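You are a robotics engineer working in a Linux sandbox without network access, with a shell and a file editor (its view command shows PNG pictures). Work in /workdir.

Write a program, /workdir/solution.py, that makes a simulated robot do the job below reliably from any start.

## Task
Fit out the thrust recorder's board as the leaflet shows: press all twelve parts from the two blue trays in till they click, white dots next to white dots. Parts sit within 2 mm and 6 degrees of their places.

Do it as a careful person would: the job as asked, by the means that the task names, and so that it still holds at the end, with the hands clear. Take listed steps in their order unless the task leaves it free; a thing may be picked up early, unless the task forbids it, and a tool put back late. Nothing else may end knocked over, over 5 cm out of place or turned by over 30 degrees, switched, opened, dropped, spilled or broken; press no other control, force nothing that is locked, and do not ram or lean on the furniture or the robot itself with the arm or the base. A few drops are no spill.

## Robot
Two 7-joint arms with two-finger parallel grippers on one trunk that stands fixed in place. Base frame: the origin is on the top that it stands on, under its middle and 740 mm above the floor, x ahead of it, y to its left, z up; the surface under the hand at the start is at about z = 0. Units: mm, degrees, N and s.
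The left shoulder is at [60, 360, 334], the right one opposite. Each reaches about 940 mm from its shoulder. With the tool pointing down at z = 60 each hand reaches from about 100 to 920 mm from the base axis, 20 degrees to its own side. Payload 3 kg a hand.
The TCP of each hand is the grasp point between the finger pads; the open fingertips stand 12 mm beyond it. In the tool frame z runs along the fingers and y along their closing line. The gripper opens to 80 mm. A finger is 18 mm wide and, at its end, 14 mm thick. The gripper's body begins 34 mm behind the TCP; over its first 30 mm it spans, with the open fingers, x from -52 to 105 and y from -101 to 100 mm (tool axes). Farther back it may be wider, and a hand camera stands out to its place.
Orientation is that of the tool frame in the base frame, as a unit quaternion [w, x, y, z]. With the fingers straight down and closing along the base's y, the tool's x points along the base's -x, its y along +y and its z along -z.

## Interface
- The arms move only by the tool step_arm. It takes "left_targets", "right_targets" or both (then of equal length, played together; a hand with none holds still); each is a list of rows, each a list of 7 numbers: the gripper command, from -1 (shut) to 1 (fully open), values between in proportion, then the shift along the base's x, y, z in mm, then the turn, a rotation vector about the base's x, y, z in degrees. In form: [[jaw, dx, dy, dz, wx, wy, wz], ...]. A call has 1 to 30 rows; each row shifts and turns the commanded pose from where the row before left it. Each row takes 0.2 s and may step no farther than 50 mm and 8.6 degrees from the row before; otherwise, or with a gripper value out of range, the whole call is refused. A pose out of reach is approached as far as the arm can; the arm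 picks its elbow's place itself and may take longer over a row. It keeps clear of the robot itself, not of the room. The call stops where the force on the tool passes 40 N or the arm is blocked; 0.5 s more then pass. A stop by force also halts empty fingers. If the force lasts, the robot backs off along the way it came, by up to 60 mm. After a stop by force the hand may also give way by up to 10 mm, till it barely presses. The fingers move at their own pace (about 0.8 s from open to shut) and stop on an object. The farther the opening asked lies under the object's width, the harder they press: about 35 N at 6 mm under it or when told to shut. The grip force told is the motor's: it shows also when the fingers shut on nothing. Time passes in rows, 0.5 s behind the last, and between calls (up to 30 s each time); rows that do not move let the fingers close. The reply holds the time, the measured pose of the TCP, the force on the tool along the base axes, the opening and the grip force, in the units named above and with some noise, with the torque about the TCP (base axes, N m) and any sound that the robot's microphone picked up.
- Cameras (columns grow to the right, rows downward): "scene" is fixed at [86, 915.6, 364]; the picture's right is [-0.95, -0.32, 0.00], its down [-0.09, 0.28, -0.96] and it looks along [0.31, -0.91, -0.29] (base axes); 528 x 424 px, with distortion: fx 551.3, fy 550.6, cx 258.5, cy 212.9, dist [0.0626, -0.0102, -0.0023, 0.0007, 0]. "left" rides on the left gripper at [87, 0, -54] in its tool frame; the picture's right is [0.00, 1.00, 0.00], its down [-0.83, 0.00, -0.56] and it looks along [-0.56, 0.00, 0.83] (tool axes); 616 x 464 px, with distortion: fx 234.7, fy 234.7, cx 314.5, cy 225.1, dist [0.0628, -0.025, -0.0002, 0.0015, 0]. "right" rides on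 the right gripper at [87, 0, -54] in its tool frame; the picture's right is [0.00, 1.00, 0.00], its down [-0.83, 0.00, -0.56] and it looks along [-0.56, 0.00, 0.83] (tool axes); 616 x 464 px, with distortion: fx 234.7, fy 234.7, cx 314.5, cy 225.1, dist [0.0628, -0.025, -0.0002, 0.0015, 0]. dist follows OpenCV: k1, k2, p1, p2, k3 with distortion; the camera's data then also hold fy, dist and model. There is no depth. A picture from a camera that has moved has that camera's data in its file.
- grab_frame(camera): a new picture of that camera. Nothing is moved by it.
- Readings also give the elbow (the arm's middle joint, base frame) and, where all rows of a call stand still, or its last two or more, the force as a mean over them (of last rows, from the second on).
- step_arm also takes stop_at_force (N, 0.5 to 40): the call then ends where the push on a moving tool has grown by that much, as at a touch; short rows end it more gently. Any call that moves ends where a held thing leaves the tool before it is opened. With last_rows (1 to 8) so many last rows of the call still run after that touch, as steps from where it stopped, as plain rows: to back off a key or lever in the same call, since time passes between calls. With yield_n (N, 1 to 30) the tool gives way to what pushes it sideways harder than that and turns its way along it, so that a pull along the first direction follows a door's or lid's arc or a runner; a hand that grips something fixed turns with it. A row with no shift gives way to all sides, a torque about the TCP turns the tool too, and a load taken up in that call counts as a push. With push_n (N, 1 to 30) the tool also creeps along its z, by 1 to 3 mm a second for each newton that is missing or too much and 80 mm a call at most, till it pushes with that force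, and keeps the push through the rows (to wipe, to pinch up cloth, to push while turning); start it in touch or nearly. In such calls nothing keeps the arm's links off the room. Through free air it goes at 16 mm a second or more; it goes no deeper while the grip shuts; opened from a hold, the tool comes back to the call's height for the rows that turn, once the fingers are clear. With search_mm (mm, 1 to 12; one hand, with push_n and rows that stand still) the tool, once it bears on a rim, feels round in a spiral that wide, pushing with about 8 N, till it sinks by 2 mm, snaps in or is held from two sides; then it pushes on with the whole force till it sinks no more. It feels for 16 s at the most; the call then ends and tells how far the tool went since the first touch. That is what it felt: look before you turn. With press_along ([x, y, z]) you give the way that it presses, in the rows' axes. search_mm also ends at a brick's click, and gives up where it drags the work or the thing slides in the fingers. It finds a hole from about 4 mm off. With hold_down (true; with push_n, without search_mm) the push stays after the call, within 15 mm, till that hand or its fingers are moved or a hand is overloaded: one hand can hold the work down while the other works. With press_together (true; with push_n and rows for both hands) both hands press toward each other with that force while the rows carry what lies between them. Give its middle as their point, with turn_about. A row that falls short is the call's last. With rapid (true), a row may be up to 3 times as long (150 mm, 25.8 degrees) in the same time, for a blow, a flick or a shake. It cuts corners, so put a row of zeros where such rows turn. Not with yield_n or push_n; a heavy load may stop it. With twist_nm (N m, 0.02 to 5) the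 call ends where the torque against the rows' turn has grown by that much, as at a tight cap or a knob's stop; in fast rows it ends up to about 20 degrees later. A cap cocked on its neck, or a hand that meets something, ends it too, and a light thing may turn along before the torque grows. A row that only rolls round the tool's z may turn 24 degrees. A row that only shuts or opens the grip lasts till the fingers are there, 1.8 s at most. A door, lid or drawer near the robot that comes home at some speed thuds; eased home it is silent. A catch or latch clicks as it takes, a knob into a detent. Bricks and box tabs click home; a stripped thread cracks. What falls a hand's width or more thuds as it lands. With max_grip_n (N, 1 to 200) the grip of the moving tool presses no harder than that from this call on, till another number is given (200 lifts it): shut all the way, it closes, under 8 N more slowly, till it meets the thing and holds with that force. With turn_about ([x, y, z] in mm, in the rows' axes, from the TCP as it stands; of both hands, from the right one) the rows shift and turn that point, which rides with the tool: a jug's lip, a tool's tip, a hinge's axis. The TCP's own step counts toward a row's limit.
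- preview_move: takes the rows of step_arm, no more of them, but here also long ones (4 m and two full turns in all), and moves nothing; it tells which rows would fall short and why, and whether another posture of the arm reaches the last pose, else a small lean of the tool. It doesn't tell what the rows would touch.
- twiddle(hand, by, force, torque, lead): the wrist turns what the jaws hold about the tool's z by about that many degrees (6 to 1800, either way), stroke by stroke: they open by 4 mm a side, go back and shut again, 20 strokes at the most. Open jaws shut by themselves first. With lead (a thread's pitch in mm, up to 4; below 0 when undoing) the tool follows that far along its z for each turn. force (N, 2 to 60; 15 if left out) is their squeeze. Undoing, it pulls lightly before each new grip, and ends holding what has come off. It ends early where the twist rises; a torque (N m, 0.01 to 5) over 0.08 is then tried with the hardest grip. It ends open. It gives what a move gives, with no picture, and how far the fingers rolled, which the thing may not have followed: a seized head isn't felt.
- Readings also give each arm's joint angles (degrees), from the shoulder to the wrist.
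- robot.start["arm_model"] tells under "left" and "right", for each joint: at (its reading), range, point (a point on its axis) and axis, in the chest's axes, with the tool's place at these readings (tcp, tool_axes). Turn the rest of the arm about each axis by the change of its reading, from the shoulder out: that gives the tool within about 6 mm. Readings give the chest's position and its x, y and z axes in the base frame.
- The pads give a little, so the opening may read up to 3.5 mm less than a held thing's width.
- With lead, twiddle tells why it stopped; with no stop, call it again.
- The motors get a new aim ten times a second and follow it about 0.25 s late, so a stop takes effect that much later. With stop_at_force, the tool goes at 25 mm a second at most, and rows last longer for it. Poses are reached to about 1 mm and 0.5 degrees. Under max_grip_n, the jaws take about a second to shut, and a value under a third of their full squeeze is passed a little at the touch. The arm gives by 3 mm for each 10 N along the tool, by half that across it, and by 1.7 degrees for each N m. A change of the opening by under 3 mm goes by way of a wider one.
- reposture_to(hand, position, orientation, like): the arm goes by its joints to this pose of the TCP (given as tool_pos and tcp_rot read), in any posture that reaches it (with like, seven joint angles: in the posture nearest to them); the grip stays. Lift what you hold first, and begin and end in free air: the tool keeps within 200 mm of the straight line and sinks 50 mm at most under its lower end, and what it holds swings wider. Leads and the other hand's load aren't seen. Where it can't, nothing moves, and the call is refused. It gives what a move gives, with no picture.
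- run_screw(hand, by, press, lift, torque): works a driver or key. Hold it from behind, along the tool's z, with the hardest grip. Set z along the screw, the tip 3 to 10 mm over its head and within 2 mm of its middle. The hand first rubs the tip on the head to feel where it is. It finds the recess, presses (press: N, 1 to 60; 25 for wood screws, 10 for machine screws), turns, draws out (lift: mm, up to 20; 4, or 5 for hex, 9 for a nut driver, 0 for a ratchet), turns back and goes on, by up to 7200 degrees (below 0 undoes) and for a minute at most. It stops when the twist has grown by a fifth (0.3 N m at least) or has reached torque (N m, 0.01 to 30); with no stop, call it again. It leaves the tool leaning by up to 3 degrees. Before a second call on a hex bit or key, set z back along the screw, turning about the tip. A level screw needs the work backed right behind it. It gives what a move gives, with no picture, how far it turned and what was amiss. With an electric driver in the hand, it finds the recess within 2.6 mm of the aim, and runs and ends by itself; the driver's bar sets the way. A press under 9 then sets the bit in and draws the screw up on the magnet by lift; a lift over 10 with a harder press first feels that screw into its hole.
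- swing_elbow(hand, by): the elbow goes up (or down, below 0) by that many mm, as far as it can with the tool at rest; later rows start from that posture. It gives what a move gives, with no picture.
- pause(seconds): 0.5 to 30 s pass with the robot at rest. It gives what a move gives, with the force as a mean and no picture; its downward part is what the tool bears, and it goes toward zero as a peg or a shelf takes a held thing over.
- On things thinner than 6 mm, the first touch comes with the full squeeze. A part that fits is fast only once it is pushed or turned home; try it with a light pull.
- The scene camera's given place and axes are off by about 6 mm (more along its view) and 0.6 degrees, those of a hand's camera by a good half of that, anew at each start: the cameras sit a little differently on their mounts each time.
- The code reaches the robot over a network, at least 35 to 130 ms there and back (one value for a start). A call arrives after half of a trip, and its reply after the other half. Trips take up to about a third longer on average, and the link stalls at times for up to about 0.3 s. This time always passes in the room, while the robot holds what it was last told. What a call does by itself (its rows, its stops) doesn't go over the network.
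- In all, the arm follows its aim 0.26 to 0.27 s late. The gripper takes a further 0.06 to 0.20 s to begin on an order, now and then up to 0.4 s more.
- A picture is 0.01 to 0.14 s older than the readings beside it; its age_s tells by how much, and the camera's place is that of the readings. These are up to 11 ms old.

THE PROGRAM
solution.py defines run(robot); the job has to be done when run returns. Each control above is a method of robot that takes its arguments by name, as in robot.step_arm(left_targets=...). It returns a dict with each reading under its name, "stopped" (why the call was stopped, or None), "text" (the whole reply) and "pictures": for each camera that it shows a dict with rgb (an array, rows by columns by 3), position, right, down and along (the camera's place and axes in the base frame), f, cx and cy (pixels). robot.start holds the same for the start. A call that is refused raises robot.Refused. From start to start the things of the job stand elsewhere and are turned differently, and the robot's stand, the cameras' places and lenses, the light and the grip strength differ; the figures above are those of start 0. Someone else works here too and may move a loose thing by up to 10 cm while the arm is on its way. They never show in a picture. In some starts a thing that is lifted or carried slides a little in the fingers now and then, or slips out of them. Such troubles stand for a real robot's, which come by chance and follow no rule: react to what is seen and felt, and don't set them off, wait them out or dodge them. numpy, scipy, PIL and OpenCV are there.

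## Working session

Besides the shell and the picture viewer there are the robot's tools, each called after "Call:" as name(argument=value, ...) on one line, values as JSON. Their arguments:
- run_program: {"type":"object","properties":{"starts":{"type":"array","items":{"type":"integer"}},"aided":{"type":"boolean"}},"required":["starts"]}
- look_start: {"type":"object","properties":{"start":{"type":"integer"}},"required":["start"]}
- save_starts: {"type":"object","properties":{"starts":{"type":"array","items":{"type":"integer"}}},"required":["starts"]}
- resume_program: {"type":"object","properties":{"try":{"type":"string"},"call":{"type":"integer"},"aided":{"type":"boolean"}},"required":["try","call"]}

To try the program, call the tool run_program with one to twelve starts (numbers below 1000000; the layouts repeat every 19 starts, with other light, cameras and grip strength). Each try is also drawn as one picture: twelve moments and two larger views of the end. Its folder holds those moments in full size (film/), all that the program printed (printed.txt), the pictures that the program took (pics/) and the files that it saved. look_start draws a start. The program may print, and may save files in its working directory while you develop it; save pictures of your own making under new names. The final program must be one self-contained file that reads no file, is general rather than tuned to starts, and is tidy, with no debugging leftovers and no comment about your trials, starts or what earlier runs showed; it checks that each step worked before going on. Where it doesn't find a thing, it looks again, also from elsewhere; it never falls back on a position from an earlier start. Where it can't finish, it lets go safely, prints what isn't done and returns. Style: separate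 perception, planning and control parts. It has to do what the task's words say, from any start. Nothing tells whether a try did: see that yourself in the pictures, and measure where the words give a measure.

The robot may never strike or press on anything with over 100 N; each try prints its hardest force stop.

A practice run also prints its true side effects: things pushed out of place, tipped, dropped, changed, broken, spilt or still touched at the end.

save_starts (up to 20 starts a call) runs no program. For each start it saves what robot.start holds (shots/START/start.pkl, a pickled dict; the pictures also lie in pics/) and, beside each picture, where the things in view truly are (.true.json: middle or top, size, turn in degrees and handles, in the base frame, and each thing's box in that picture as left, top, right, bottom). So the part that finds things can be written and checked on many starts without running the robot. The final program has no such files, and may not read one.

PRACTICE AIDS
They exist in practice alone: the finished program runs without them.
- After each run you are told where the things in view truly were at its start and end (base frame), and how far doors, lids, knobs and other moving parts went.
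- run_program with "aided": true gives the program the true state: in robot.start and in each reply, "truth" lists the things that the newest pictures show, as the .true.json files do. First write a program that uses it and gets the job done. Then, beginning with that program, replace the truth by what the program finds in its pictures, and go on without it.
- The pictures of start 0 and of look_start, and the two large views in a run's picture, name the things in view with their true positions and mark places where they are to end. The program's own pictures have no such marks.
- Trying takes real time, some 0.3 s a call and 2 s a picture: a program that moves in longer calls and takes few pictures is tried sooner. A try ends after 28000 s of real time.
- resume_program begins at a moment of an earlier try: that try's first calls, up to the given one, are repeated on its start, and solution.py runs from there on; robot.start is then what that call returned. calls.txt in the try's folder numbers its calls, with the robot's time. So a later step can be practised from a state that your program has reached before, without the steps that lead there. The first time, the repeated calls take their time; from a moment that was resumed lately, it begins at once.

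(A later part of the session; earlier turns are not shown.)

```bash
cd /workdir; cat src/r_arm.py src/s_scout.py
```

```text
# ======================================================================================================================
# Control: one arm
# ======================================================================================================================

class Setback(Exception):
    """A step did not work out; the message tells how."""


class Load:
    """A part in a hand: the hold that was taken, the part's pose in the tool's frame and the width that the jaws read."""

    def __init__(self, kind, hold, grip, width):
        self.kind, self.hold, self.grip, self.width = kind, hold, grip, width
        self.origins = []  # the tool's pose where the part lay, if this hand has picked it up
        self.has_clicked = False


def rows_along(start, way, jaw, pace=45., turn=8.):
    """Rows of step_arm that lead through the poses."""
    rows = []
    for pose in way:
        twist = start.twist_to(pose)
        count = int(np.ceil(max(norm(twist[:3]) / pace, norm(twist[3:]) / turn, 1)))
        rows += [[jaw, *map(float, twist / count)]] * count
        start = pose
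    return rows


class Arm:
    """One arm with its hand and its camera. Every move is laid out from where the hand is measured to be."""

    EMPTY_WIDTH = 1.5

    def __init__(self, robot, name, readings, sounds):
        self.robot, self.name, self.readings, self.sounds = robot, name, readings, sounds
        self.opening, self.load, self.table_z, self.casts = FULL_OPENING, None, 0., []
        self.eye = self.pose.inv() @ camera_of(robot.start['pictures'][name])
        chest = Pose(readings['chest position'], np.transpose(readings['chest axes']))
        self.linkage = Linkage(robot.start['arm_model'][name], chest)

    def reading(self, what):
        return self.readings[f'{self.name}_{what}']

    @property
    def pose(self):
        return Pose(self.reading('tool_pos'), Rotation.from_quat(np.roll(self.reading('tcp_rot'), -1)).as_matrix())

    @property
    def posture(self):
        return np.array(self.reading('joint angles'), float)

    @property
    def width(self):
        return float(self.reading('gripper_width'))

    @property
    def force(self):
        return np.array(self.reading('ft_force'), float)

    @property
    def jaw(self):
        return float(np.clip(2 * self.opening / FULL_OPENING - 1, -1, 1))

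    @property
    def body(self):
        """The boxes of the hand and of what it holds, in the tool's frame."""
        boxes = hand_boxes(round(self.width))
        return boxes + Boxes.between(*self.load.kind.shape.bounds).at(self.load.grip) if self.load else boxes

    @property
    def boxes(self):
        """The boxes of the whole arm where it is."""
        points = self.linkage.frames(self.posture)[0][0]
        return self.body.at(self.pose) + Boxes.rod(*points[1:3], 70) + Boxes.rod(*points[3:5], 70)

    def still(self, count):
        return [[self.jaw, 0, 0, 0, 0, 0, 0]] * count

    def play(self, rows, **options):
        """Runs the rows; gives the reason if they were stopped."""
        for begin in range(0, len(rows), 30):
            self.heed(self.robot.step_arm(**{f'{self.name}_targets': rows[begin:begin + 30]}, **options))
            if self.readings['stopped']:
                return self.readings['stopped']
        return None

    def heed(self, reply):
        """Takes in the reply to a move: listens for parts that snap in or pop out, and checks on what is held."""
        self.readings.update(reply)
        heard = ' '.join(line for line in reply['text'].splitlines() if line.startswith('heard'))
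        self.sounds.update(sound for sound in ('snap', 'pop') if sound in heard)
        load = self.load
        if load and 'snap' in heard:
            load.has_clicked = True
        if load and not load.has_clicked:
            if self.width < self.EMPTY_WIDTH:
                self.load = None
                raise Setback(f'the {load.kind.name} slipped out of the {self.name} hand')
            if abs(self.width - load.width) > 3:
                load.width = self.width
                raise Setback(f'the {load.kind.name} has turned in the {self.name} hand')

    def step(self, shift, rest=2):
        """Shifts the aim of the hand, whether or not the hand can follow it."""
        return self.play([[self.jaw, *map(float, shift), 0, 0, 0]] + self.still(rest))

    def move(self, way, pace, rest):
        """Sends the hand through poses, so many mm a row, and lets it rest for some rows; gives the reason of a stop."""
        return self.play(rows_along(self.pose, way, self.jaw, pace) + self.still(rest))

    def follow(self, way, pace=45., rest=1):
        """Moves through free air. What the arm had given under a load is made up in a second move."""
        if not self.move(way, pace, rest) and 3 < norm(way[-1].p - self.pose.p) < 15:
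            self.move(way[-1:], pace, rest)
        self.check_arrival(way[-1])

    def swing(self, posture, may_split=True):
        """Goes by the joints to a posture, in two halves if the robot won't at once; tells whether it got there."""
        pose = self.linkage.tools(posture)[0]
        turn = np.roll(Rotation.from_matrix(pose.R).as_quat(), 1)
        try:
            self.heed(self.robot.reposture_to(hand=self.name, position=pose.p.tolist(), orientation=turn.tolist(),
                                              like=posture.tolist()))
        except self.robot.Refused:
            halves = (self.posture + posture) / 2, posture
            return may_split and abs(posture - self.posture).max() > 60 and all(self.swing(half, False) for half in halves)
        self.check_arrival(pose)
        return True

    def check_arrival(self, pose):
        stopped, miss = self.readings['stopped'], self.pose.twist_to(pose)
        if stopped or norm(miss[:3]) > 5 or norm(miss[3:]) > 4:
            raise Setback(f'the {self.name} hand did not get where it was sent ({stopped or "out of reach"})')

    def try_gliding(self, ways, onward=()):
        """Follows the first of the ways that the robot finds open, and open on from there; tells whether one was."""
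        for way in ways:
            rows = rows_along(self.pose, [*way, *onward], self.jaw, 1e4, 1e4)
            if 'every row' in self.robot.preview_move(**{f'{self.name}_targets': rows})['text']:
                self.follow(way, 30. if self.load else 45., 2)
                return True
        return False

    def settle(self, pose, back, within=.5):
        """Comes exactly to a pose. The joints stick a little, so each correction comes in anew from `back`."""
        self.follow([pose.shifted(back), pose], 15.)
        for _ in range(4):
            miss = self.pose.twist_to(pose)
            if norm(np.cross(miss[:3], unit(back))) < within and norm(miss[:3]) < 1.2 and norm(miss[3:]) < .6:
                break
            self.follow([pose.shifted(back), pose.shifted(back), pose.shifted(back / 2), pose])

    def feel(self, shift, force):
        """Moves slowly by the shift, or till it meets that force; tells whether it met it."""
        return bool(self.play(rows_along(self.pose, [self.pose.shifted(shift)], self.jaw, 3.), stop_at_force=force))

    def ease_in(self, pose, direction, distance, force):
        """Lines up short of a pose and feels its way there along a direction. Gives how far short it was stopped."""
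        self.settle(pose.shifted(-distance * direction), -5 * direction)
        for _ in range(2):
            left = (pose.p - self.pose.p) @ direction
            if left > .5 and self.feel(left * direction, force):
                self.step(-.4 * direction)
                break
        return (pose.p - self.pose.p) @ direction

    def rub(self, shift, push, count=8):
        """Moves sideways in small steps and keeps pushing down with about that force; stops where something resists."""
        for share in [0, 0] + [1 / count] * count:
            if self.step(share * shift + np.clip(.25 * (self.force[2] - push), -1, 1) * Z) or norm(self.force[:2]) > 12:
                break

    def set_opening(self, opening):
        if opening != self.opening:
            self.opening = opening
            self.play(self.still(2))

    def grip(self, kind, pose, hold):
        """Shuts the fingers on a part. They centre it and square it up, but leave it where it is along their pads."""
        self.set_opening(0)
        self.play(self.still(2))
        if not max(hold.least_width - 3.5, self.EMPTY_WIDTH) < self.width < hold.width + 1.5:
            self.set_opening(max(hold.opening, self.width + 4))
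            raise Setback(f'the {self.name} hand did not get a proper hold of the {kind.name}')
        grip = hold.tool.inv()
        off = (self.pose.inv() @ pose).p - grip.p
        self.load = Load(kind, hold, grip.shifted(off * [1, 0, 1]), self.width)

    def release(self, wider=0):
        hold, self.load = self.load.hold, None
        self.set_opening(max(hold.letting_go, self.width + 4) + wider)

    def leave(self):
        """Rises from a part, as far as the arm can follow."""
        stopped = self.move(approach(self.pose), 14., 2)
        if stopped:
            raise Setback(f'the {self.name} hand is caught ({stopped})')

    def press(self, goal, entry, step, limit):
        """Pushes down in small steps till something clicks or resists, and eases off.

        `goal` is the tool's pose with the part home, `entry` how far above that the part meets its socket. Tells
        whether it clicked and how far above the goal the tool ended.
        """
        self.settle(goal.shifted((entry + 3) * Z), 4 * Z, .35)
        aim, clicks = self.pose.p[2], self.sounds['snap']
        while self.sounds['snap'] == clicks and aim > goal.p[2] - 14 and self.pose.p[2] > goal.p[2] - 3.5:
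            stopped, aim = self.step(-step * Z), aim - step
            if stopped or self.force[2] > (min(limit, 11) if self.pose.p[2] > goal.p[2] + entry else limit):
                break
        has_clicked = self.sounds['snap'] > clicks
        if has_clicked and limit > 10 and self.force[2] < 8:
            self.step(-step * Z)
            aim -= step
        height = self.pose.p[2] - goal.p[2]
        self.step(.8 * max(self.pose.p[2] - aim, 0) * Z)
        return has_clicked, height

    def is_held_down(self):
        """Pulls up lightly, and tells whether the held part resists."""
        self.step(3.5 * Z, 3)
        resists = self.force[2] < -4
        if resists:
            self.step(-3 * Z)
        return resists

    def look(self):
        """A new view from the hand's camera, placed by the tool's reading, in true colours and without the hand."""
        view = View(self.robot.grab_frame(camera=self.name)['pictures'][self.name], self.name, self.pose, self.eye)
        if view.camera.p[2] > 300 or not self.casts:
            self.casts.append(view.colour_cast())
        view.rgb /= np.median(self.casts, axis=0)
        return view.without(Shape(finger_solids(self.width) + HAND_SOLIDS[:1]), view.tool)


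# ======================================================================================================================
# Control: two arms in one room
# ======================================================================================================================

class Hands:
    """Moves the hands about the scene. While one works, the other waits high up at its side."""

    def __init__(self, robot, scene):
        readings, self.sounds = dict(robot.start), collections.Counter()
        self.arms = {hand: Arm(robot, hand, readings, self.sounds) for hand in SHOULDERS}
        self.scene, self.active = scene, 'left'

    def navigator(self, arm):
        other = self.arms[other_hand(arm.name)].boxes
        return Navigator(arm.name, arm.linkage, arm.body, self.scene.obstacles() + other, self.scene.bulky + other)

    def reaches(self, hand, goal, *onward):
        """Whether an arm has a posture for a pose and for gliding on from there, once the other arm is out of its way."""
        navigator = Navigator(hand, self.arms[hand].linkage, HAND_BOXES, self.scene.obstacles(), self.scene.bulky)
        return bool(navigator.entries(goal, onward, Navigator.HEIGHTS[0]))

    def try_hop(self, arm, goal, *onward, room=0.):
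        """As try_travel, for a goal so near that the hand can glide there."""
        navigator = self.navigator(arm)
        return (arm.body.at(goal).gap(navigator.obstacles) > room
                and arm.try_gliding(navigator.short_ways(arm.posture, arm.pose, goal, onward), onward))

    def try_travel(self, arm, goal, *onward, room=0.):
        """Takes a hand to a pose that leaves it so much room and from which it can glide on; tells whether it did."""
        navigator = self.navigator(arm)
        if arm.body.at(goal).gap(navigator.obstacles) <= room:
            return False
        if self.try_hop(arm, goal, *onward):
            return True
        for height in Navigator.HEIGHTS:
            for entry in navigator.entries(goal, onward, height):
                arm.try_gliding(navigator.exits(arm.posture, arm.pose, height))
                postures = navigator.swings(arm.posture, entry)
                if postures and all(arm.swing(posture) for posture in postures):
                    return arm.try_gliding([[goal]], onward)
        return False

    def park(self, arm):
        goals = parking_poses(arm.name)
        if min(norm(goal.p - arm.pose.p) for goal in goals) > 40 and not any(self.try_travel(arm, goal) for goal in goals):
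            raise Setback(f'the {arm.name} hand finds no way aside')

    def park_both(self):
        for arm in sorted(self.arms.values(), key=lambda arm: side_of(arm.name) * arm.pose.p[1]):
            self.park(arm)

    def rise(self):
        """Takes both hands straight up from where they start, and aside."""
        for arm in self.arms.values():
            self.scene.note_room(arm.pose.p[1] - 135, arm.pose.p[1] + 135)
            arm.follow([arm.pose.at_height(max(arm.pose.p[2], 400))])
        self.park_both()

    def engage(self, hand):
        """Makes room for a hand; gives its arm."""
        self.park(self.arms[other_hand(hand)])
        self.active = hand
        if self.scene.board:
            self.scene.board = self.scene.board.at_height(self.arms[hand].table_z)
        return self.arms[hand]


# ======================================================================================================================
# Control: looking about
# ======================================================================================================================

class Scout:
    """Takes the cameras to where they are needed and keeps the scene up to date."""

    SURE_LIKENESS, LEAST_LIKENESS = .32, .2

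    def __init__(self, hands, scene):
        self.hands, self.scene = hands, scene
        self.has_bearings, self.surveys = False, 0

    def view_from(self, hand, poses):
        """A view from the first of the poses that the hand can get to, in a list; an empty one if it gets to none."""
        for pose in poses:
            if self.hands.reaches(hand, pose) and self.hands.try_travel(self.hands.engage(hand), pose, room=4.):
                return [self.hands.arms[hand].look()]
        return []

    def views_from_above(self, places):
        """Views from above places (y, x): first by the hand that is at work, then by the other; each from the middle out."""
        side = side_of(self.hands.active)
        return [view for y, x in sorted(places, key=lambda place: (side * place[0] <= 0, abs(place[0])))
                for view in self.view_from('left' if y > 0 else 'right', overhead_poses(y, x))]

    def plain(self, view):
        return in_plain_light(view, view.outline(BOARD_BASE, self.scene.board))

    def look_at(self, place, misfit, hands):
        """A close view of a place, from the direction with the least misfit that one of the hands can manage; or None."""
        tools = {hand: self.hands.arms[hand].pose for hand in hands}
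        liked = min(hands, key=lambda hand: easiest_strain(hand, place) + .5 * (hand != self.hands.active))
        for hand, pose in itertools.islice(close_poses(self.scene, tools, place, misfit, liked), 60):
            for view in self.view_from(hand, [pose]):
                return self.plain(view)
        return None

    def spot_board(self, views):
        """Searches views from above for the board; tells whether one shows it clearly."""
        likeness, board = max((search_board(view, self.scene.seated) for view in views), key=first, default=(0, None))
        if likeness > (self.LEAST_LIKENESS + self.SURE_LIKENESS) / 2:
            self.scene.board = board
        return likeness > self.SURE_LIKENESS

    def get_bearings(self):
        """Finds the board and the leaflet, and by the board each camera's true place on its hand."""
        views = []
        for ys in ((80, -80), (-200, 200), (0, 320)):
            views += self.views_from_above([(y, 390) for y in ys])
            if self.spot_board(views):
                break
        if self.scene.board is None:
            raise Setback('the board is nowhere to be seen')
        self.scene.note_leaflet(Overview(views, self.scene.board), np.array([15, 28, 15]))
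        self.scene.note_room(self.scene.board.p[1] - 600, self.scene.board.p[1] + 600)
        for hand in (self.hands.active, other_hand(self.hands.active)):
            self.calibrate(hand)
        self.has_bearings = True

    def calibrate(self, hand):
        arm = self.hands.arms[hand]
        for _ in range(3):
            views = [view for poses in calibration_poses(hand, self.scene.board) for view in self.view_from(hand, poses)]
            table_z = self.feel_table_height(arm)
            if len(views) >= 3 and abs(table_z) < 3:
                eye, board, misfit = calibrate(views, arm.eye, self.scene.board.at_height(table_z))
                if misfit < 2:
                    arm.eye, arm.table_z, self.scene.board = eye, board.p[2], board
                    return
            self.spot_board(self.view_from(hand, overhead_poses(self.scene.board.p[1])))
        raise Setback(f'the views of the {hand} camera do not agree')

    def feel_table_height(self, arm):
        """The table's height as this arm has it, by a light touch on the empty socket in the middle of the board."""
        socket = min(SOCKETS, key=lambda socket: norm(socket.seat.p))
        arm.set_opening(0)
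        for tool in pushing_tools(self.scene, socket, arm.name, SOCKET_Z):
            if self.hands.try_travel(arm, *way_down(tool)):
                arm.follow(approach(tool)[:1], 15.)
                arm.feel(-22 * Z, 3.)
                arm.play(arm.still(2))
                height = arm.pose.p[2] - FINGER_REACH - SOCKET_Z
                arm.leave()
                return height
        return 0.

    def survey(self):
        """Looks the whole table over."""
        views = self.views_from_above(survey_places(self.scene.board.p[1], self.surveys))
        self.surveys += 1
        if len(views) < 3:
            raise Setback('the table cannot be surveyed')
        near = sorted(views, key=lambda view: norm(view.camera.p - self.scene.board.p))[:2]
        if not (self.follow_board(near[0]) or self.spot_board(near)):
            self.spot_board(views)
        self.scene.note_all(Overview(views, self.scene.board))

    def follow_board(self, view):
        """Refines the board's pose by a view; tells whether the view shows it about where it was."""
        likeness, board = track_board(view, self.scene.board, self.scene.seated)
        is_there = likeness > (self.LEAST_LIKENESS if norm(self.scene.board.twist_to(board)) < 3 else self.SURE_LIKENESS)
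        if is_there:
            table_z = self.hands.arms[view.hand].table_z
            self.scene.board = fit_board(view, board.at_height(table_z), self.scene.seated)[0]
        return is_there

    def find(self, kind):
        """A loose part of a kind, looked at closely. If none is where the survey had one, the table is surveyed anew."""
        def rank(part):
            return not part.is_likely, self.scene.floor_at(part.place) < DECK_Z / 2, part.pose is None

        for is_fresh in (False, True):
            if is_fresh:
                self.survey()
            for part in sorted(self.scene.parts, key=rank):
                if kind in part.kinds and part in self.scene.parts and not part.views and (is_fresh or part.is_likely):
                    self.examine(part)
                if part.views and part.kind is kind:
                    self.examine_round(part)
                    if part in self.scene.parts:
                        return part
        raise Setback(f'no {kind.name} is to be seen')

    def examine_round(self, part):
        """Looks closely at whatever lies so near a part that the fingers could meet it."""
        for other in list(self.scene.parts):
            if other in self.scene.parts and other.pose is None and other.is_likely and other.boxes().gap(part.boxes(), 30) < 25:
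                self.examine(other)

    def examine(self, part):
        """Finds what a part is and how it lies, and the same for its neighbours. If nothing is there, it is struck off."""
        scene, hands, place = self.scene, list(SHOULDERS), part.place
        taken, views, finding = [], [], None
        while len(taken) < (4 if finding else 2) and len(views) < (2 if finding and finding.margin > .03 else 3):
            view = self.look_at(place, new_angle_on(place, finding, taken), hands)
            if view is None:
                break
            taken, hands = taken + [view], [view.hand]
            better = recognise(part.kinds, views + [view], place, scene.floor_at(place), scene.known(part), 7 if finding else 10)
            if better:
                views, finding, place = views + [view], better, better.pose(better.kind.shape.middle)
        if len(views) < 2:
            scene.parts.remove(part)
            return
        scene.note_part(part, finding, views)
        for other in list(scene.parts):
            if other in scene.parts and other.pose is None and other.is_likely and norm(other.place - part.place) < 70:
                finding = recognise(other.kinds, views, other.place, scene.floor_at(other.place), scene.known())
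                if finding:
                    scene.note_part(other, finding, [])

    def confirm(self, part, arm):
        """Makes sure, from just above a part, that it is still there; and finds its pose as this arm has it."""
        views = [view for view in part.views if view.hand == arm.name] + [self.plain(arm.look())]
        pose, strength = refit(part.kind, views, part.pose, self.scene.known(part), [2, 2, .3, .1, .1, 2])
        if strength < .5 or norm(pose.p - part.pose.p) > 5:
            part.forget()
            raise Setback(f'the {part.kind.name} is no longer where it was')
        part.identify(part.kind, pose, views)

    def check_grip(self, arm, is_sideways=False):
        """Finds how the held part sits in the hand now. Gives the view, without the part."""
        view, load = arm.look(), arm.load
        load.grip = fit_grip(view.unmasked(), load.kind, load.grip, load.hold.side, is_sideways)
        return view.without(load.kind.shape, view.tool @ load.grip)

    def views_of_offered(self, arm, tool):
        """Takes a hand to just short of a pose at which it can take a part from the other. Gives two views on the way."""
        if self.hands.try_travel(arm, tool @ STAND_OFF, tool @ LOOK_CLOSE):
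            self.hands.try_hop(arm, tool @ LOOK_ASKANCE, room=3.)
            view = arm.look()
            if arm.try_gliding([[tool @ BACK_OFF, tool @ LOOK_CLOSE]]):
                return [view.unmasked(), arm.look().unmasked()]
        raise Setback(f'the {arm.name} hand cannot get at what the other holds out')

    def shows_seated(self, view, socket):
        pose, known = self.scene.board @ socket.seat, self.scene.known(socket)
        found, strength = refit(socket.kind, [view], pose, known, [2, 2, .3, .1, .1, 3])
        return strength > 0 and self.scene.is_at_seat(socket.kind, found, socket)

    def sees_seated(self, hand, socket, views):
        """Whether one of the views shows a part in its socket. In doubt the hand looks from further sides."""
        if any(self.shows_seated(view, socket) for view in views):
            return True
        place, taken = self.scene.board(socket.seat.p), views[-1:]
        while len(taken) < 3:
            view = self.look_at(place, new_angle_on(place, None, taken), [hand])
            if view is None:
                break
            self.follow_board(view)
            if self.shows_seated(view, socket):
                return True
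            taken.append(view)
        return False

    def views_of_board(self, hand):
        """Finds the board anew, and gives close views of it from two sides."""
        self.spot_board(self.view_from(hand, overhead_poses(self.scene.board.p[1])))
        views = [view for poses in calibration_poses(hand, self.scene.board)[:2] for view in self.view_from(hand, poses)]
        return [self.plain(view) for view in views if self.follow_board(view)]
```

```bash
cd /workdir; cat src/o_holds.py src/p_plans.py
```

```text
# ======================================================================================================================
# Planning: how to hold a part
# ======================================================================================================================

PLAYS = (4., 3., 2.)  # how much room each finger may be given as it comes down beside a part


class Hold:
    """A way to hold a part from one side: the tool's pose in its frame, the width held, the openings before and after."""

    def __init__(self, side, tool, least_width, width, play, cost):
        self.side, self.tool, self.cost = side, tool, cost
        self.least_width, self.width = least_width, width  # these differ where the fuse's blades may meet a finger
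        self.opening, self.letting_go = int(round(width + 2 * play)), int(round(width + 4))


def extent(kind, direction):
    """Half the size of a part's body along a direction of its own frame."""
    half = np.ptp(kind.body, axis=0) / 2
    if kind.is_round:
        return half[0] * norm(direction[:2]) + half[2] * abs(direction[2])
    return half @ abs(direction)


def upper_side(kind, pose):
    """The side of a part that faces up, as a direction in its own frame."""
    up = pose.R[2]
    if kind.is_round and abs(up[2]) < .7:
        return unit(up * [1, 1, 0])
    axis = abs(up * [1, 1, 1 + .6 * kind.is_flat]).argmax()
    return np.eye(3)[axis] * np.sign(up[axis])


def closing_lines(kind, side):
    """The directions in which the fingers can close when they come from that side."""
    if abs(side[2]) > .7:
        return [rot(Z * turn)[:, 1] for turn in range(0, 360, 15 if kind.is_round else 90)]
    return [np.cross(side, Z), np.cross(Z, side), Z, -Z]


def hold_at(kind, side, line, bite, slide=0., tilt=0., play=4., cost=0.):
    """Fingers that come from a side, close along a line and reach `bite` past the body's near face."""
    across = np.cross(side, line)
    turn = np.array([across, line, -side]).T @ rot(-Y * tilt)
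    lowest_corner = FINGER_REACH * abs(turn[:, 2] @ side) + FINGER_WIDTH / 2 * abs(turn[:, 0] @ side)
    place = (kind.body.mean(0) + side * (extent(kind, side) - bite + lowest_corner)
             + across * (slide - 9 * turn[:, 2] @ across))
    width = 2 * extent(kind, line)
    if abs(line[2]) > .7 and not kind.pins:
        place, width = place - Z * (kind.body[:, 2].mean() - kind.height / 2), kind.height
    return Hold(side, Pose(place, turn), 2 * extent(kind, line), width, play, cost)


def bites(kind, side, line=Y):
    """How far the fingers may reach down a part, the firmest first. They never squeeze on pins, which stick in the pads."""
    if abs(line[2]) > .7 and kind.pins:
        above_pins = extent(kind, side) - max(side[:2] @ pin[:2] for pin in kind.pins) - 1.8
        return [above_pins] * int(above_pins > 3)
    if kind.is_flat and abs(side[2]) > .7:
        return [3.4] if side[2] > 0 else [4.3, 2.6]
    full = 2 * extent(kind, side) - (1.5 if abs(side[2]) > .7 else .9)
    shallow = (9.5,) if kind.is_round and abs(side[2]) < .7 else (6.5, 3.8)
    return [min(full, 12.)] + [bite for bite in shallow if bite < full - 1]


def dot_cost(kind, side, line):
    """The buzzer can spin in the fingers, so it is best held with its dot toward the hand's camera."""
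    return max(0, angle_between(BUZZER_DOT, np.cross(side, line)) - 25) / 35 if kind is BUZZER and side[2] > .7 else 0.


def holds(kind, side, tilts, farthest):
    """The holds on a part from one side with these tilts, off its middle by so much at most; the best first."""
    found = []
    for line in closing_lines(kind, side):
        room = extent(kind, np.cross(side, line))
        steps = [step for step in (3, 6, 9, 13) if step <= min(farthest, room + 2 * (not kind.is_round))]
        slides = [0] + steps + [-step for step in steps]
        for (rank, bite), slide, tilt, play in itertools.product(enumerate(bites(kind, side, line)), slides, tilts, PLAYS):
            cost = (rank + abs(slide) / 4 + abs(tilt) / 12 + (4 - play) / 1.5 + 4 * (abs(line[2]) > .7)
                    + (extent(kind, line) > room + 1) * (2 if room < 4 else .5) + dot_cost(kind, side, line))
            deeper = kind.is_flat * (side[2] > .7) * min(abs(tilt) / 12, 3)
            found.append(hold_at(kind, side, line, bite + deeper, slide, tilt, play, cost))
    return sorted(found, key=lambda hold: hold.cost)


def handover_holds(kind, side):
    """Pairs of holds for turning a part pins-down: one hand has it from the given side, the other takes it from above."""
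    pairs, half = [], extent(kind, Z)
    for line, flip, play in itertools.product(closing_lines(kind, side), (1, -1), PLAYS):
        if abs(line[2]) > .7:
            continue
        cost = (4 - play) / 1.5 + dot_cost(kind, Z, flip * line) / 2
        if kind.is_flat:
            givers = [hold_at(kind, side, line, bite, play=play) for bite in bites(kind, side)] * int(side[2] < -.7)
            taker = hold_at(kind, Z, flip * np.cross(Z, line), bites(kind, Z)[0])
        else:
            taker = hold_at(kind, Z, flip * line, half - .5)
            if side[2] < -.7:
                givers = [hold_at(kind, side, line, half - 1, play=play)]
            else:
                camera_up = np.cross(side, line)[2]
                givers = [hold_at(kind, side, line, bites(kind, side)[0], -camera_up * (FINGER_WIDTH / 2 + 1), play=play)]
                cost += 2 * (camera_up > 0) + (taker.tool.R[:, 0] @ side > 0)
        for rank, giver in enumerate(givers):
            if HAND_BOXES.at(giver.tool).gap(HAND_BOXES.at(taker.tool)) > 2:
                giver.cost = cost + rank
                pairs.append((giver, taker))
    return sorted(pairs, key=lambda pair: pair[0].cost)


def meeting_poses(giver_hand, giver, taker):
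    """Poses of a part in mid-air at which the two hands, leaning toward each other, could both hold it."""
    one, two = -giver.tool.R[:, 2], -taker.tool.R[:, 2]
    toward = unit(one - two)
    if norm(one + two) > .5:
        ups, heights = [unit(one + two)], (140, 220)
    else:
        cameras = giver.tool.R[:, 0] + taker.tool.R[:, 0]
        ups, heights = [unit(cameras if norm(cameras) > .5 else giver.tool.R[:, 0]) * sign for sign in (1, -1)], (200, 300)
    for spin, z, x, up in itertools.product((0, 25, -25, 50, -50), heights, (400, 350, 300), ups):
        outward = rot(Z * spin) @ Y * side_of(giver_hand)
        turn = np.array([outward, Z, np.cross(outward, Z)]).T @ np.array([toward, up, np.cross(toward, up)])
        yield Pose([x, 0, z], turn)


# ======================================================================================================================
# Planning: what to do with a part. Each function gives its choices, the best first; the arm's reach is asked later.
# ======================================================================================================================

def approach(tool):
    """The poses by which a hand leaves a part that it has gripped: straight up, then back along its fingers."""
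    lifted = tool.shifted(16 * Z)
    return [lifted, lifted.shifted(26 * unit(Z - tool.R[:, 2]))]


def way_down(tool):
    """The poses by which a hand comes down to a part: from where it may come to any way, to where it grips."""
    return approach(tool)[::-1] + [tool]


def room_for(tool, opening, obstacles, floor=0.):
    """How much room the open hand has at a pose and on its way there; below zero if it would touch something."""
    body = hand_boxes(opening)
    if body.at(tool).bottom() < floor + .3:
        return -1.
    room = body.at(tool).gap(obstacles)
    return room if room < 0 else min([room] + [body.at(pose).gap(obstacles) for pose in approach(tool)])


def tightness(room):
    return np.inf if room < .4 else max(0., 3 - room) * .7


def pick_choices(scene, part, options):
    """Those of the holds that a hand can take on a part where it lies: (cost, hand, hold)."""
    obstacles, floor = scene.obstacles(part), lowest(part.kind, part.pose)
    choices, counts = [], collections.Counter()
    for hold in options:
        tool, turn = part.pose @ hold.tool, tuple(hold.tool.R.round(2).flat)
        strains = {hand: strain(hand, tool) for hand in SHOULDERS}
        if counts[turn] < 6 and min(strains.values()) < np.inf and tool.R[2, 2] < -.5:
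            cost = hold.cost + tightness(room_for(tool, hold.opening, obstacles, floor))
            if cost < np.inf and hand_boxes(round(hold.least_width)).at(tool).gap(obstacles) < 0:
                continue  # something stands between a finger and the part
            counts[turn] += cost < np.inf
            choices += [(cost + strains[hand], hand, hold) for hand in SHOULDERS if cost + strains[hand] < np.inf]
    return sorted(choices, key=first)


def one_of_each_turn(choices):
    """The best choice for each hand and each way of turning it."""
    best = {}
    for choice in sorted(choices, key=first):
        best.setdefault((choice[1], *choice[2].tool.R.round(2).flat), choice)
    return [choice[1:] for choice in best.values()]


def seat_choices(scene, socket, hand, grip, opening, coming_from=None):
    """The poses of the part, in the board's frame, at which a hand with that grip can seat it: (cost, pose)."""
    obstacles = scene.obstacles(socket)
    choices = []
    for spin in socket.kind.spins():
        seat = socket.seat @ Pose(R=spin)
        tool = scene.board @ seat @ grip.inv()
        cost = strain(hand, tool)
        if cost < np.inf:
            swing = abs(wrist_turn(hand, tool) - wrist_turn(hand, coming_from or tool))
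            choices.append((cost + swing / 150 + tightness(room_for(tool, opening, obstacles) + .5), seat))
    return sorted((choice for choice in choices if choice[0] < np.inf), key=first)


def direct_plans(scene, part, socket, liked):
    """Ways for one hand to take an upright part and seat it: (hand, hold, the tool's pose at the socket)."""
    plans = []
    for cost, hand, hold in pick_choices(scene, part, holds(part.kind, Z, (0, 12, -12), 3))[:60]:
        for more, seat in seat_choices(scene, socket, hand, hold.tool.inv(), hold.letting_go)[:1]:
            plans.append((cost + more + .7 * (hand != liked), hand, hold, scene.board @ seat @ hold.tool))
    return one_of_each_turn(plans)[:12]


def handover_plans(scene, part, socket):
    """Ways to turn a part pins-down between the hands: (first hand, its hold, the other's hold, where they meet, seats)."""
    pairs = dict(handover_holds(part.kind, upper_side(part.kind, part.pose)))
    obstacles, plans = scene.obstacles(part), []
    for cost, hand, giver in pick_choices(scene, part, list(pairs)):
        taker, other = pairs[giver], other_hand(hand)
        seats = seat_choices(scene, socket, other, taker.tool.inv(), taker.letting_go)[:1]
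        if not seats and not (part.kind.is_flat or part.kind.is_round or part.kind is RELAY):
            continue
        meetings = (meeting for meeting in meeting_poses(hand, giver, taker) if all(
            abs(wrist_turn(name, meeting @ hold.tool)) < WRIST_RANGE
            and (hand_boxes(hold.opening) + HAND_BOXES.at(Pose([-20, 0, -80]))).at(meeting @ hold.tool).gap(obstacles) > 8
            for name, hold in ((hand, giver), (other, taker))))
        ends = [scene.board @ seat @ taker.tool for _, seat in seats]
        for rank, meeting in enumerate(itertools.islice(meetings, 0, 24, 3)):
            plans.append((cost + (seats[0][0] if seats else 4) + rank, hand, giver, taker, meeting, ends))
    return [plan[1:] for plan in sorted(plans, key=first)[:40]]


def move_plans(scene, part):
    """Any way at all to take a part, so as to put it down where there is more room: (hand, hold)."""
    options = holds(part.kind, upper_side(part.kind, part.pose), (0, 12, -12, 22, -22, 33, -33, 45, -45, 56, -56), 13)
    return one_of_each_turn(pick_choices(scene, part, options))[:30]


def resting_tools(scene, hand, tool, kind, grip, hold):
    """Poses of the tool at which a held part lies level at a roomy place, with the side up that the hand came from."""
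    rest = least_turn(hold.side, Z) if hold.side[2] > -.7 else rot(X * 180)
    obstacles, spots = scene.obstacles(), []
    for x, y in itertools.product(range(190, 470, 20), range(-330, 340, 20)):
        spot = np.array([x, y + scene.board.p[1] / 2, 0.])
        if (Boxes.column(spot, kind.radius + 24, 0, 50) + Boxes.column(spot, 115, 55, 130)).gap(obstacles, 1.) > 0:
            spots.append((sum(easiest_strain(name, spot) for name in SHOULDERS) + norm((spot - tool.p)[:2]) / 300, spot))
    for _, spot in sorted(spots, key=first)[:40:4]:
        choices = []
        for turn in range(0, 360, 45):
            lying = Pose(R=rot(Z * (heading(scene.board.R[:, 0]) + turn)) @ rest)
            lying = lying.shifted(spot - lying(kind.shape.middle) * FLAT[:3] + Z * (scene.floor_at(spot) - lowest(kind, lying)))
            goal = lying @ grip.inv()
            if room_for(goal, hold.letting_go + 6, obstacles, -5) > 3:
                choices.append((strain(hand, goal) + abs(wrist_turn(hand, goal)) / 100 + abs(wrap(turn)) / 200, goal))
        yield from (goal for cost, goal in sorted(choices, key=first)[:2] if cost < np.inf)


def stands_on_edge(part):
    return part.kind.is_flat and abs(upper_side(part.kind, part.pose)[2]) < .7


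def drag_shifts(part, obstacles):
    """Short shifts that would tip a module off its edge, or bring a part to more room, away from the shoulders."""
    away = min(((part.place - shoulder) * FLAT[:3] for shoulder in SHOULDERS.values()), key=norm)
    shifts = []
    for turn in range(0, 360, 15):
        shift = rot(Z * turn) @ X * 28
        rooms = [part.boxes().at(Pose(share * shift)).gap(obstacles, 20.) for share in (0, .3, .6, 1)]
        onto_pins = -part.pose.R[:, 2] @ shift * stands_on_edge(part)
        if min(rooms[1:]) > min(rooms[0], 1.) - .5:
            shifts.append((rooms[-1] + unit(away) @ shift * (norm(away) < 270) + 4 * abs(onto_pins) + onto_pins, shift))
    return [shift for _, shift in sorted(shifts, key=first, reverse=True)]


def touches():
    """Ways to set the shut fingertips, or one open one, on something: (cost, opening, the tool's pose on the origin)."""
    for yaw, tilt, roll, finger in itertools.product(range(0, 360, 15), (0, 25, -25, -45, -50), (0, 12, -12, 25, -25),
                                                     (0, 1, -1)):
        turn, half = hand_turn(yaw, tilt, roll), FINGER_THICKNESS / (1 + abs(finger))
        tips = rectangle(FINGER_REACH * Z + finger * (FULL_OPENING / 2 + half) * Y, FINGER_WIDTH / 2 * X, half * Y) @ turn.T
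        if finger * turn[2, 1] < .01:
            yield (abs(tilt) / 15 + abs(roll) / 8 + abs(finger), FULL_OPENING * abs(finger),
                   Pose(-tips[tips[:, 2] < tips[:, 2].min() + 1].mean(0), turn))


def drag_plans(scene, part):
    """Ways to draw a part along under the fingertips: (hand, opening, the tool's pose on the part, the shift)."""
    obstacles = scene.obstacles(part)
    with_floors = obstacles + Boxes.between(TRAY.low[0], TRAY.high[0]).at(*scene.trays)
    middle = np.r_[part.pose(part.kind.body.mean(0))[:2], part.pose(part.kind.shape.corners)[:, 2].max()]
    plans, shifts = [], drag_shifts(part, obstacles)[:3]
    for (cost, opening, touch), (rank, shift), ahead in itertools.product(touches(), enumerate(shifts), (0, 3)):
        tool = touch.shifted(middle + ahead * unit(shift))
        plans += [(cost + rank / 2 + ahead / 4 + strain(hand, tool), hand, opening, tool, shift) for hand in SHOULDERS]
    open_plans = ((hand, opening, tool, shift) for cost, hand, opening, tool, shift in sorted(plans, key=first)
                  if cost < np.inf and all(room_for(pose, opening, with_floors) > .5 for pose in (tool, tool.shifted(shift))))
    return itertools.islice(open_plans, 120)


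def pushing_tools(scene, socket, hand, top):
    """Poses at which the shut fingertips rest on the middle of a socket's place, at that height above the table."""
    obstacles, choices = scene.obstacles(socket), []
    for turn in range(0, 360, 90):
        tool = scene.board @ Pose([*socket.seat.p[:2], top + FINGER_REACH], hand_turn(turn))
        choices.append((strain(hand, tool) + tightness(room_for(tool, 0, obstacles)) + turn % 180 / 30, tool))
    return [tool for cost, tool in sorted(choices, key=first) if cost < np.inf]
```

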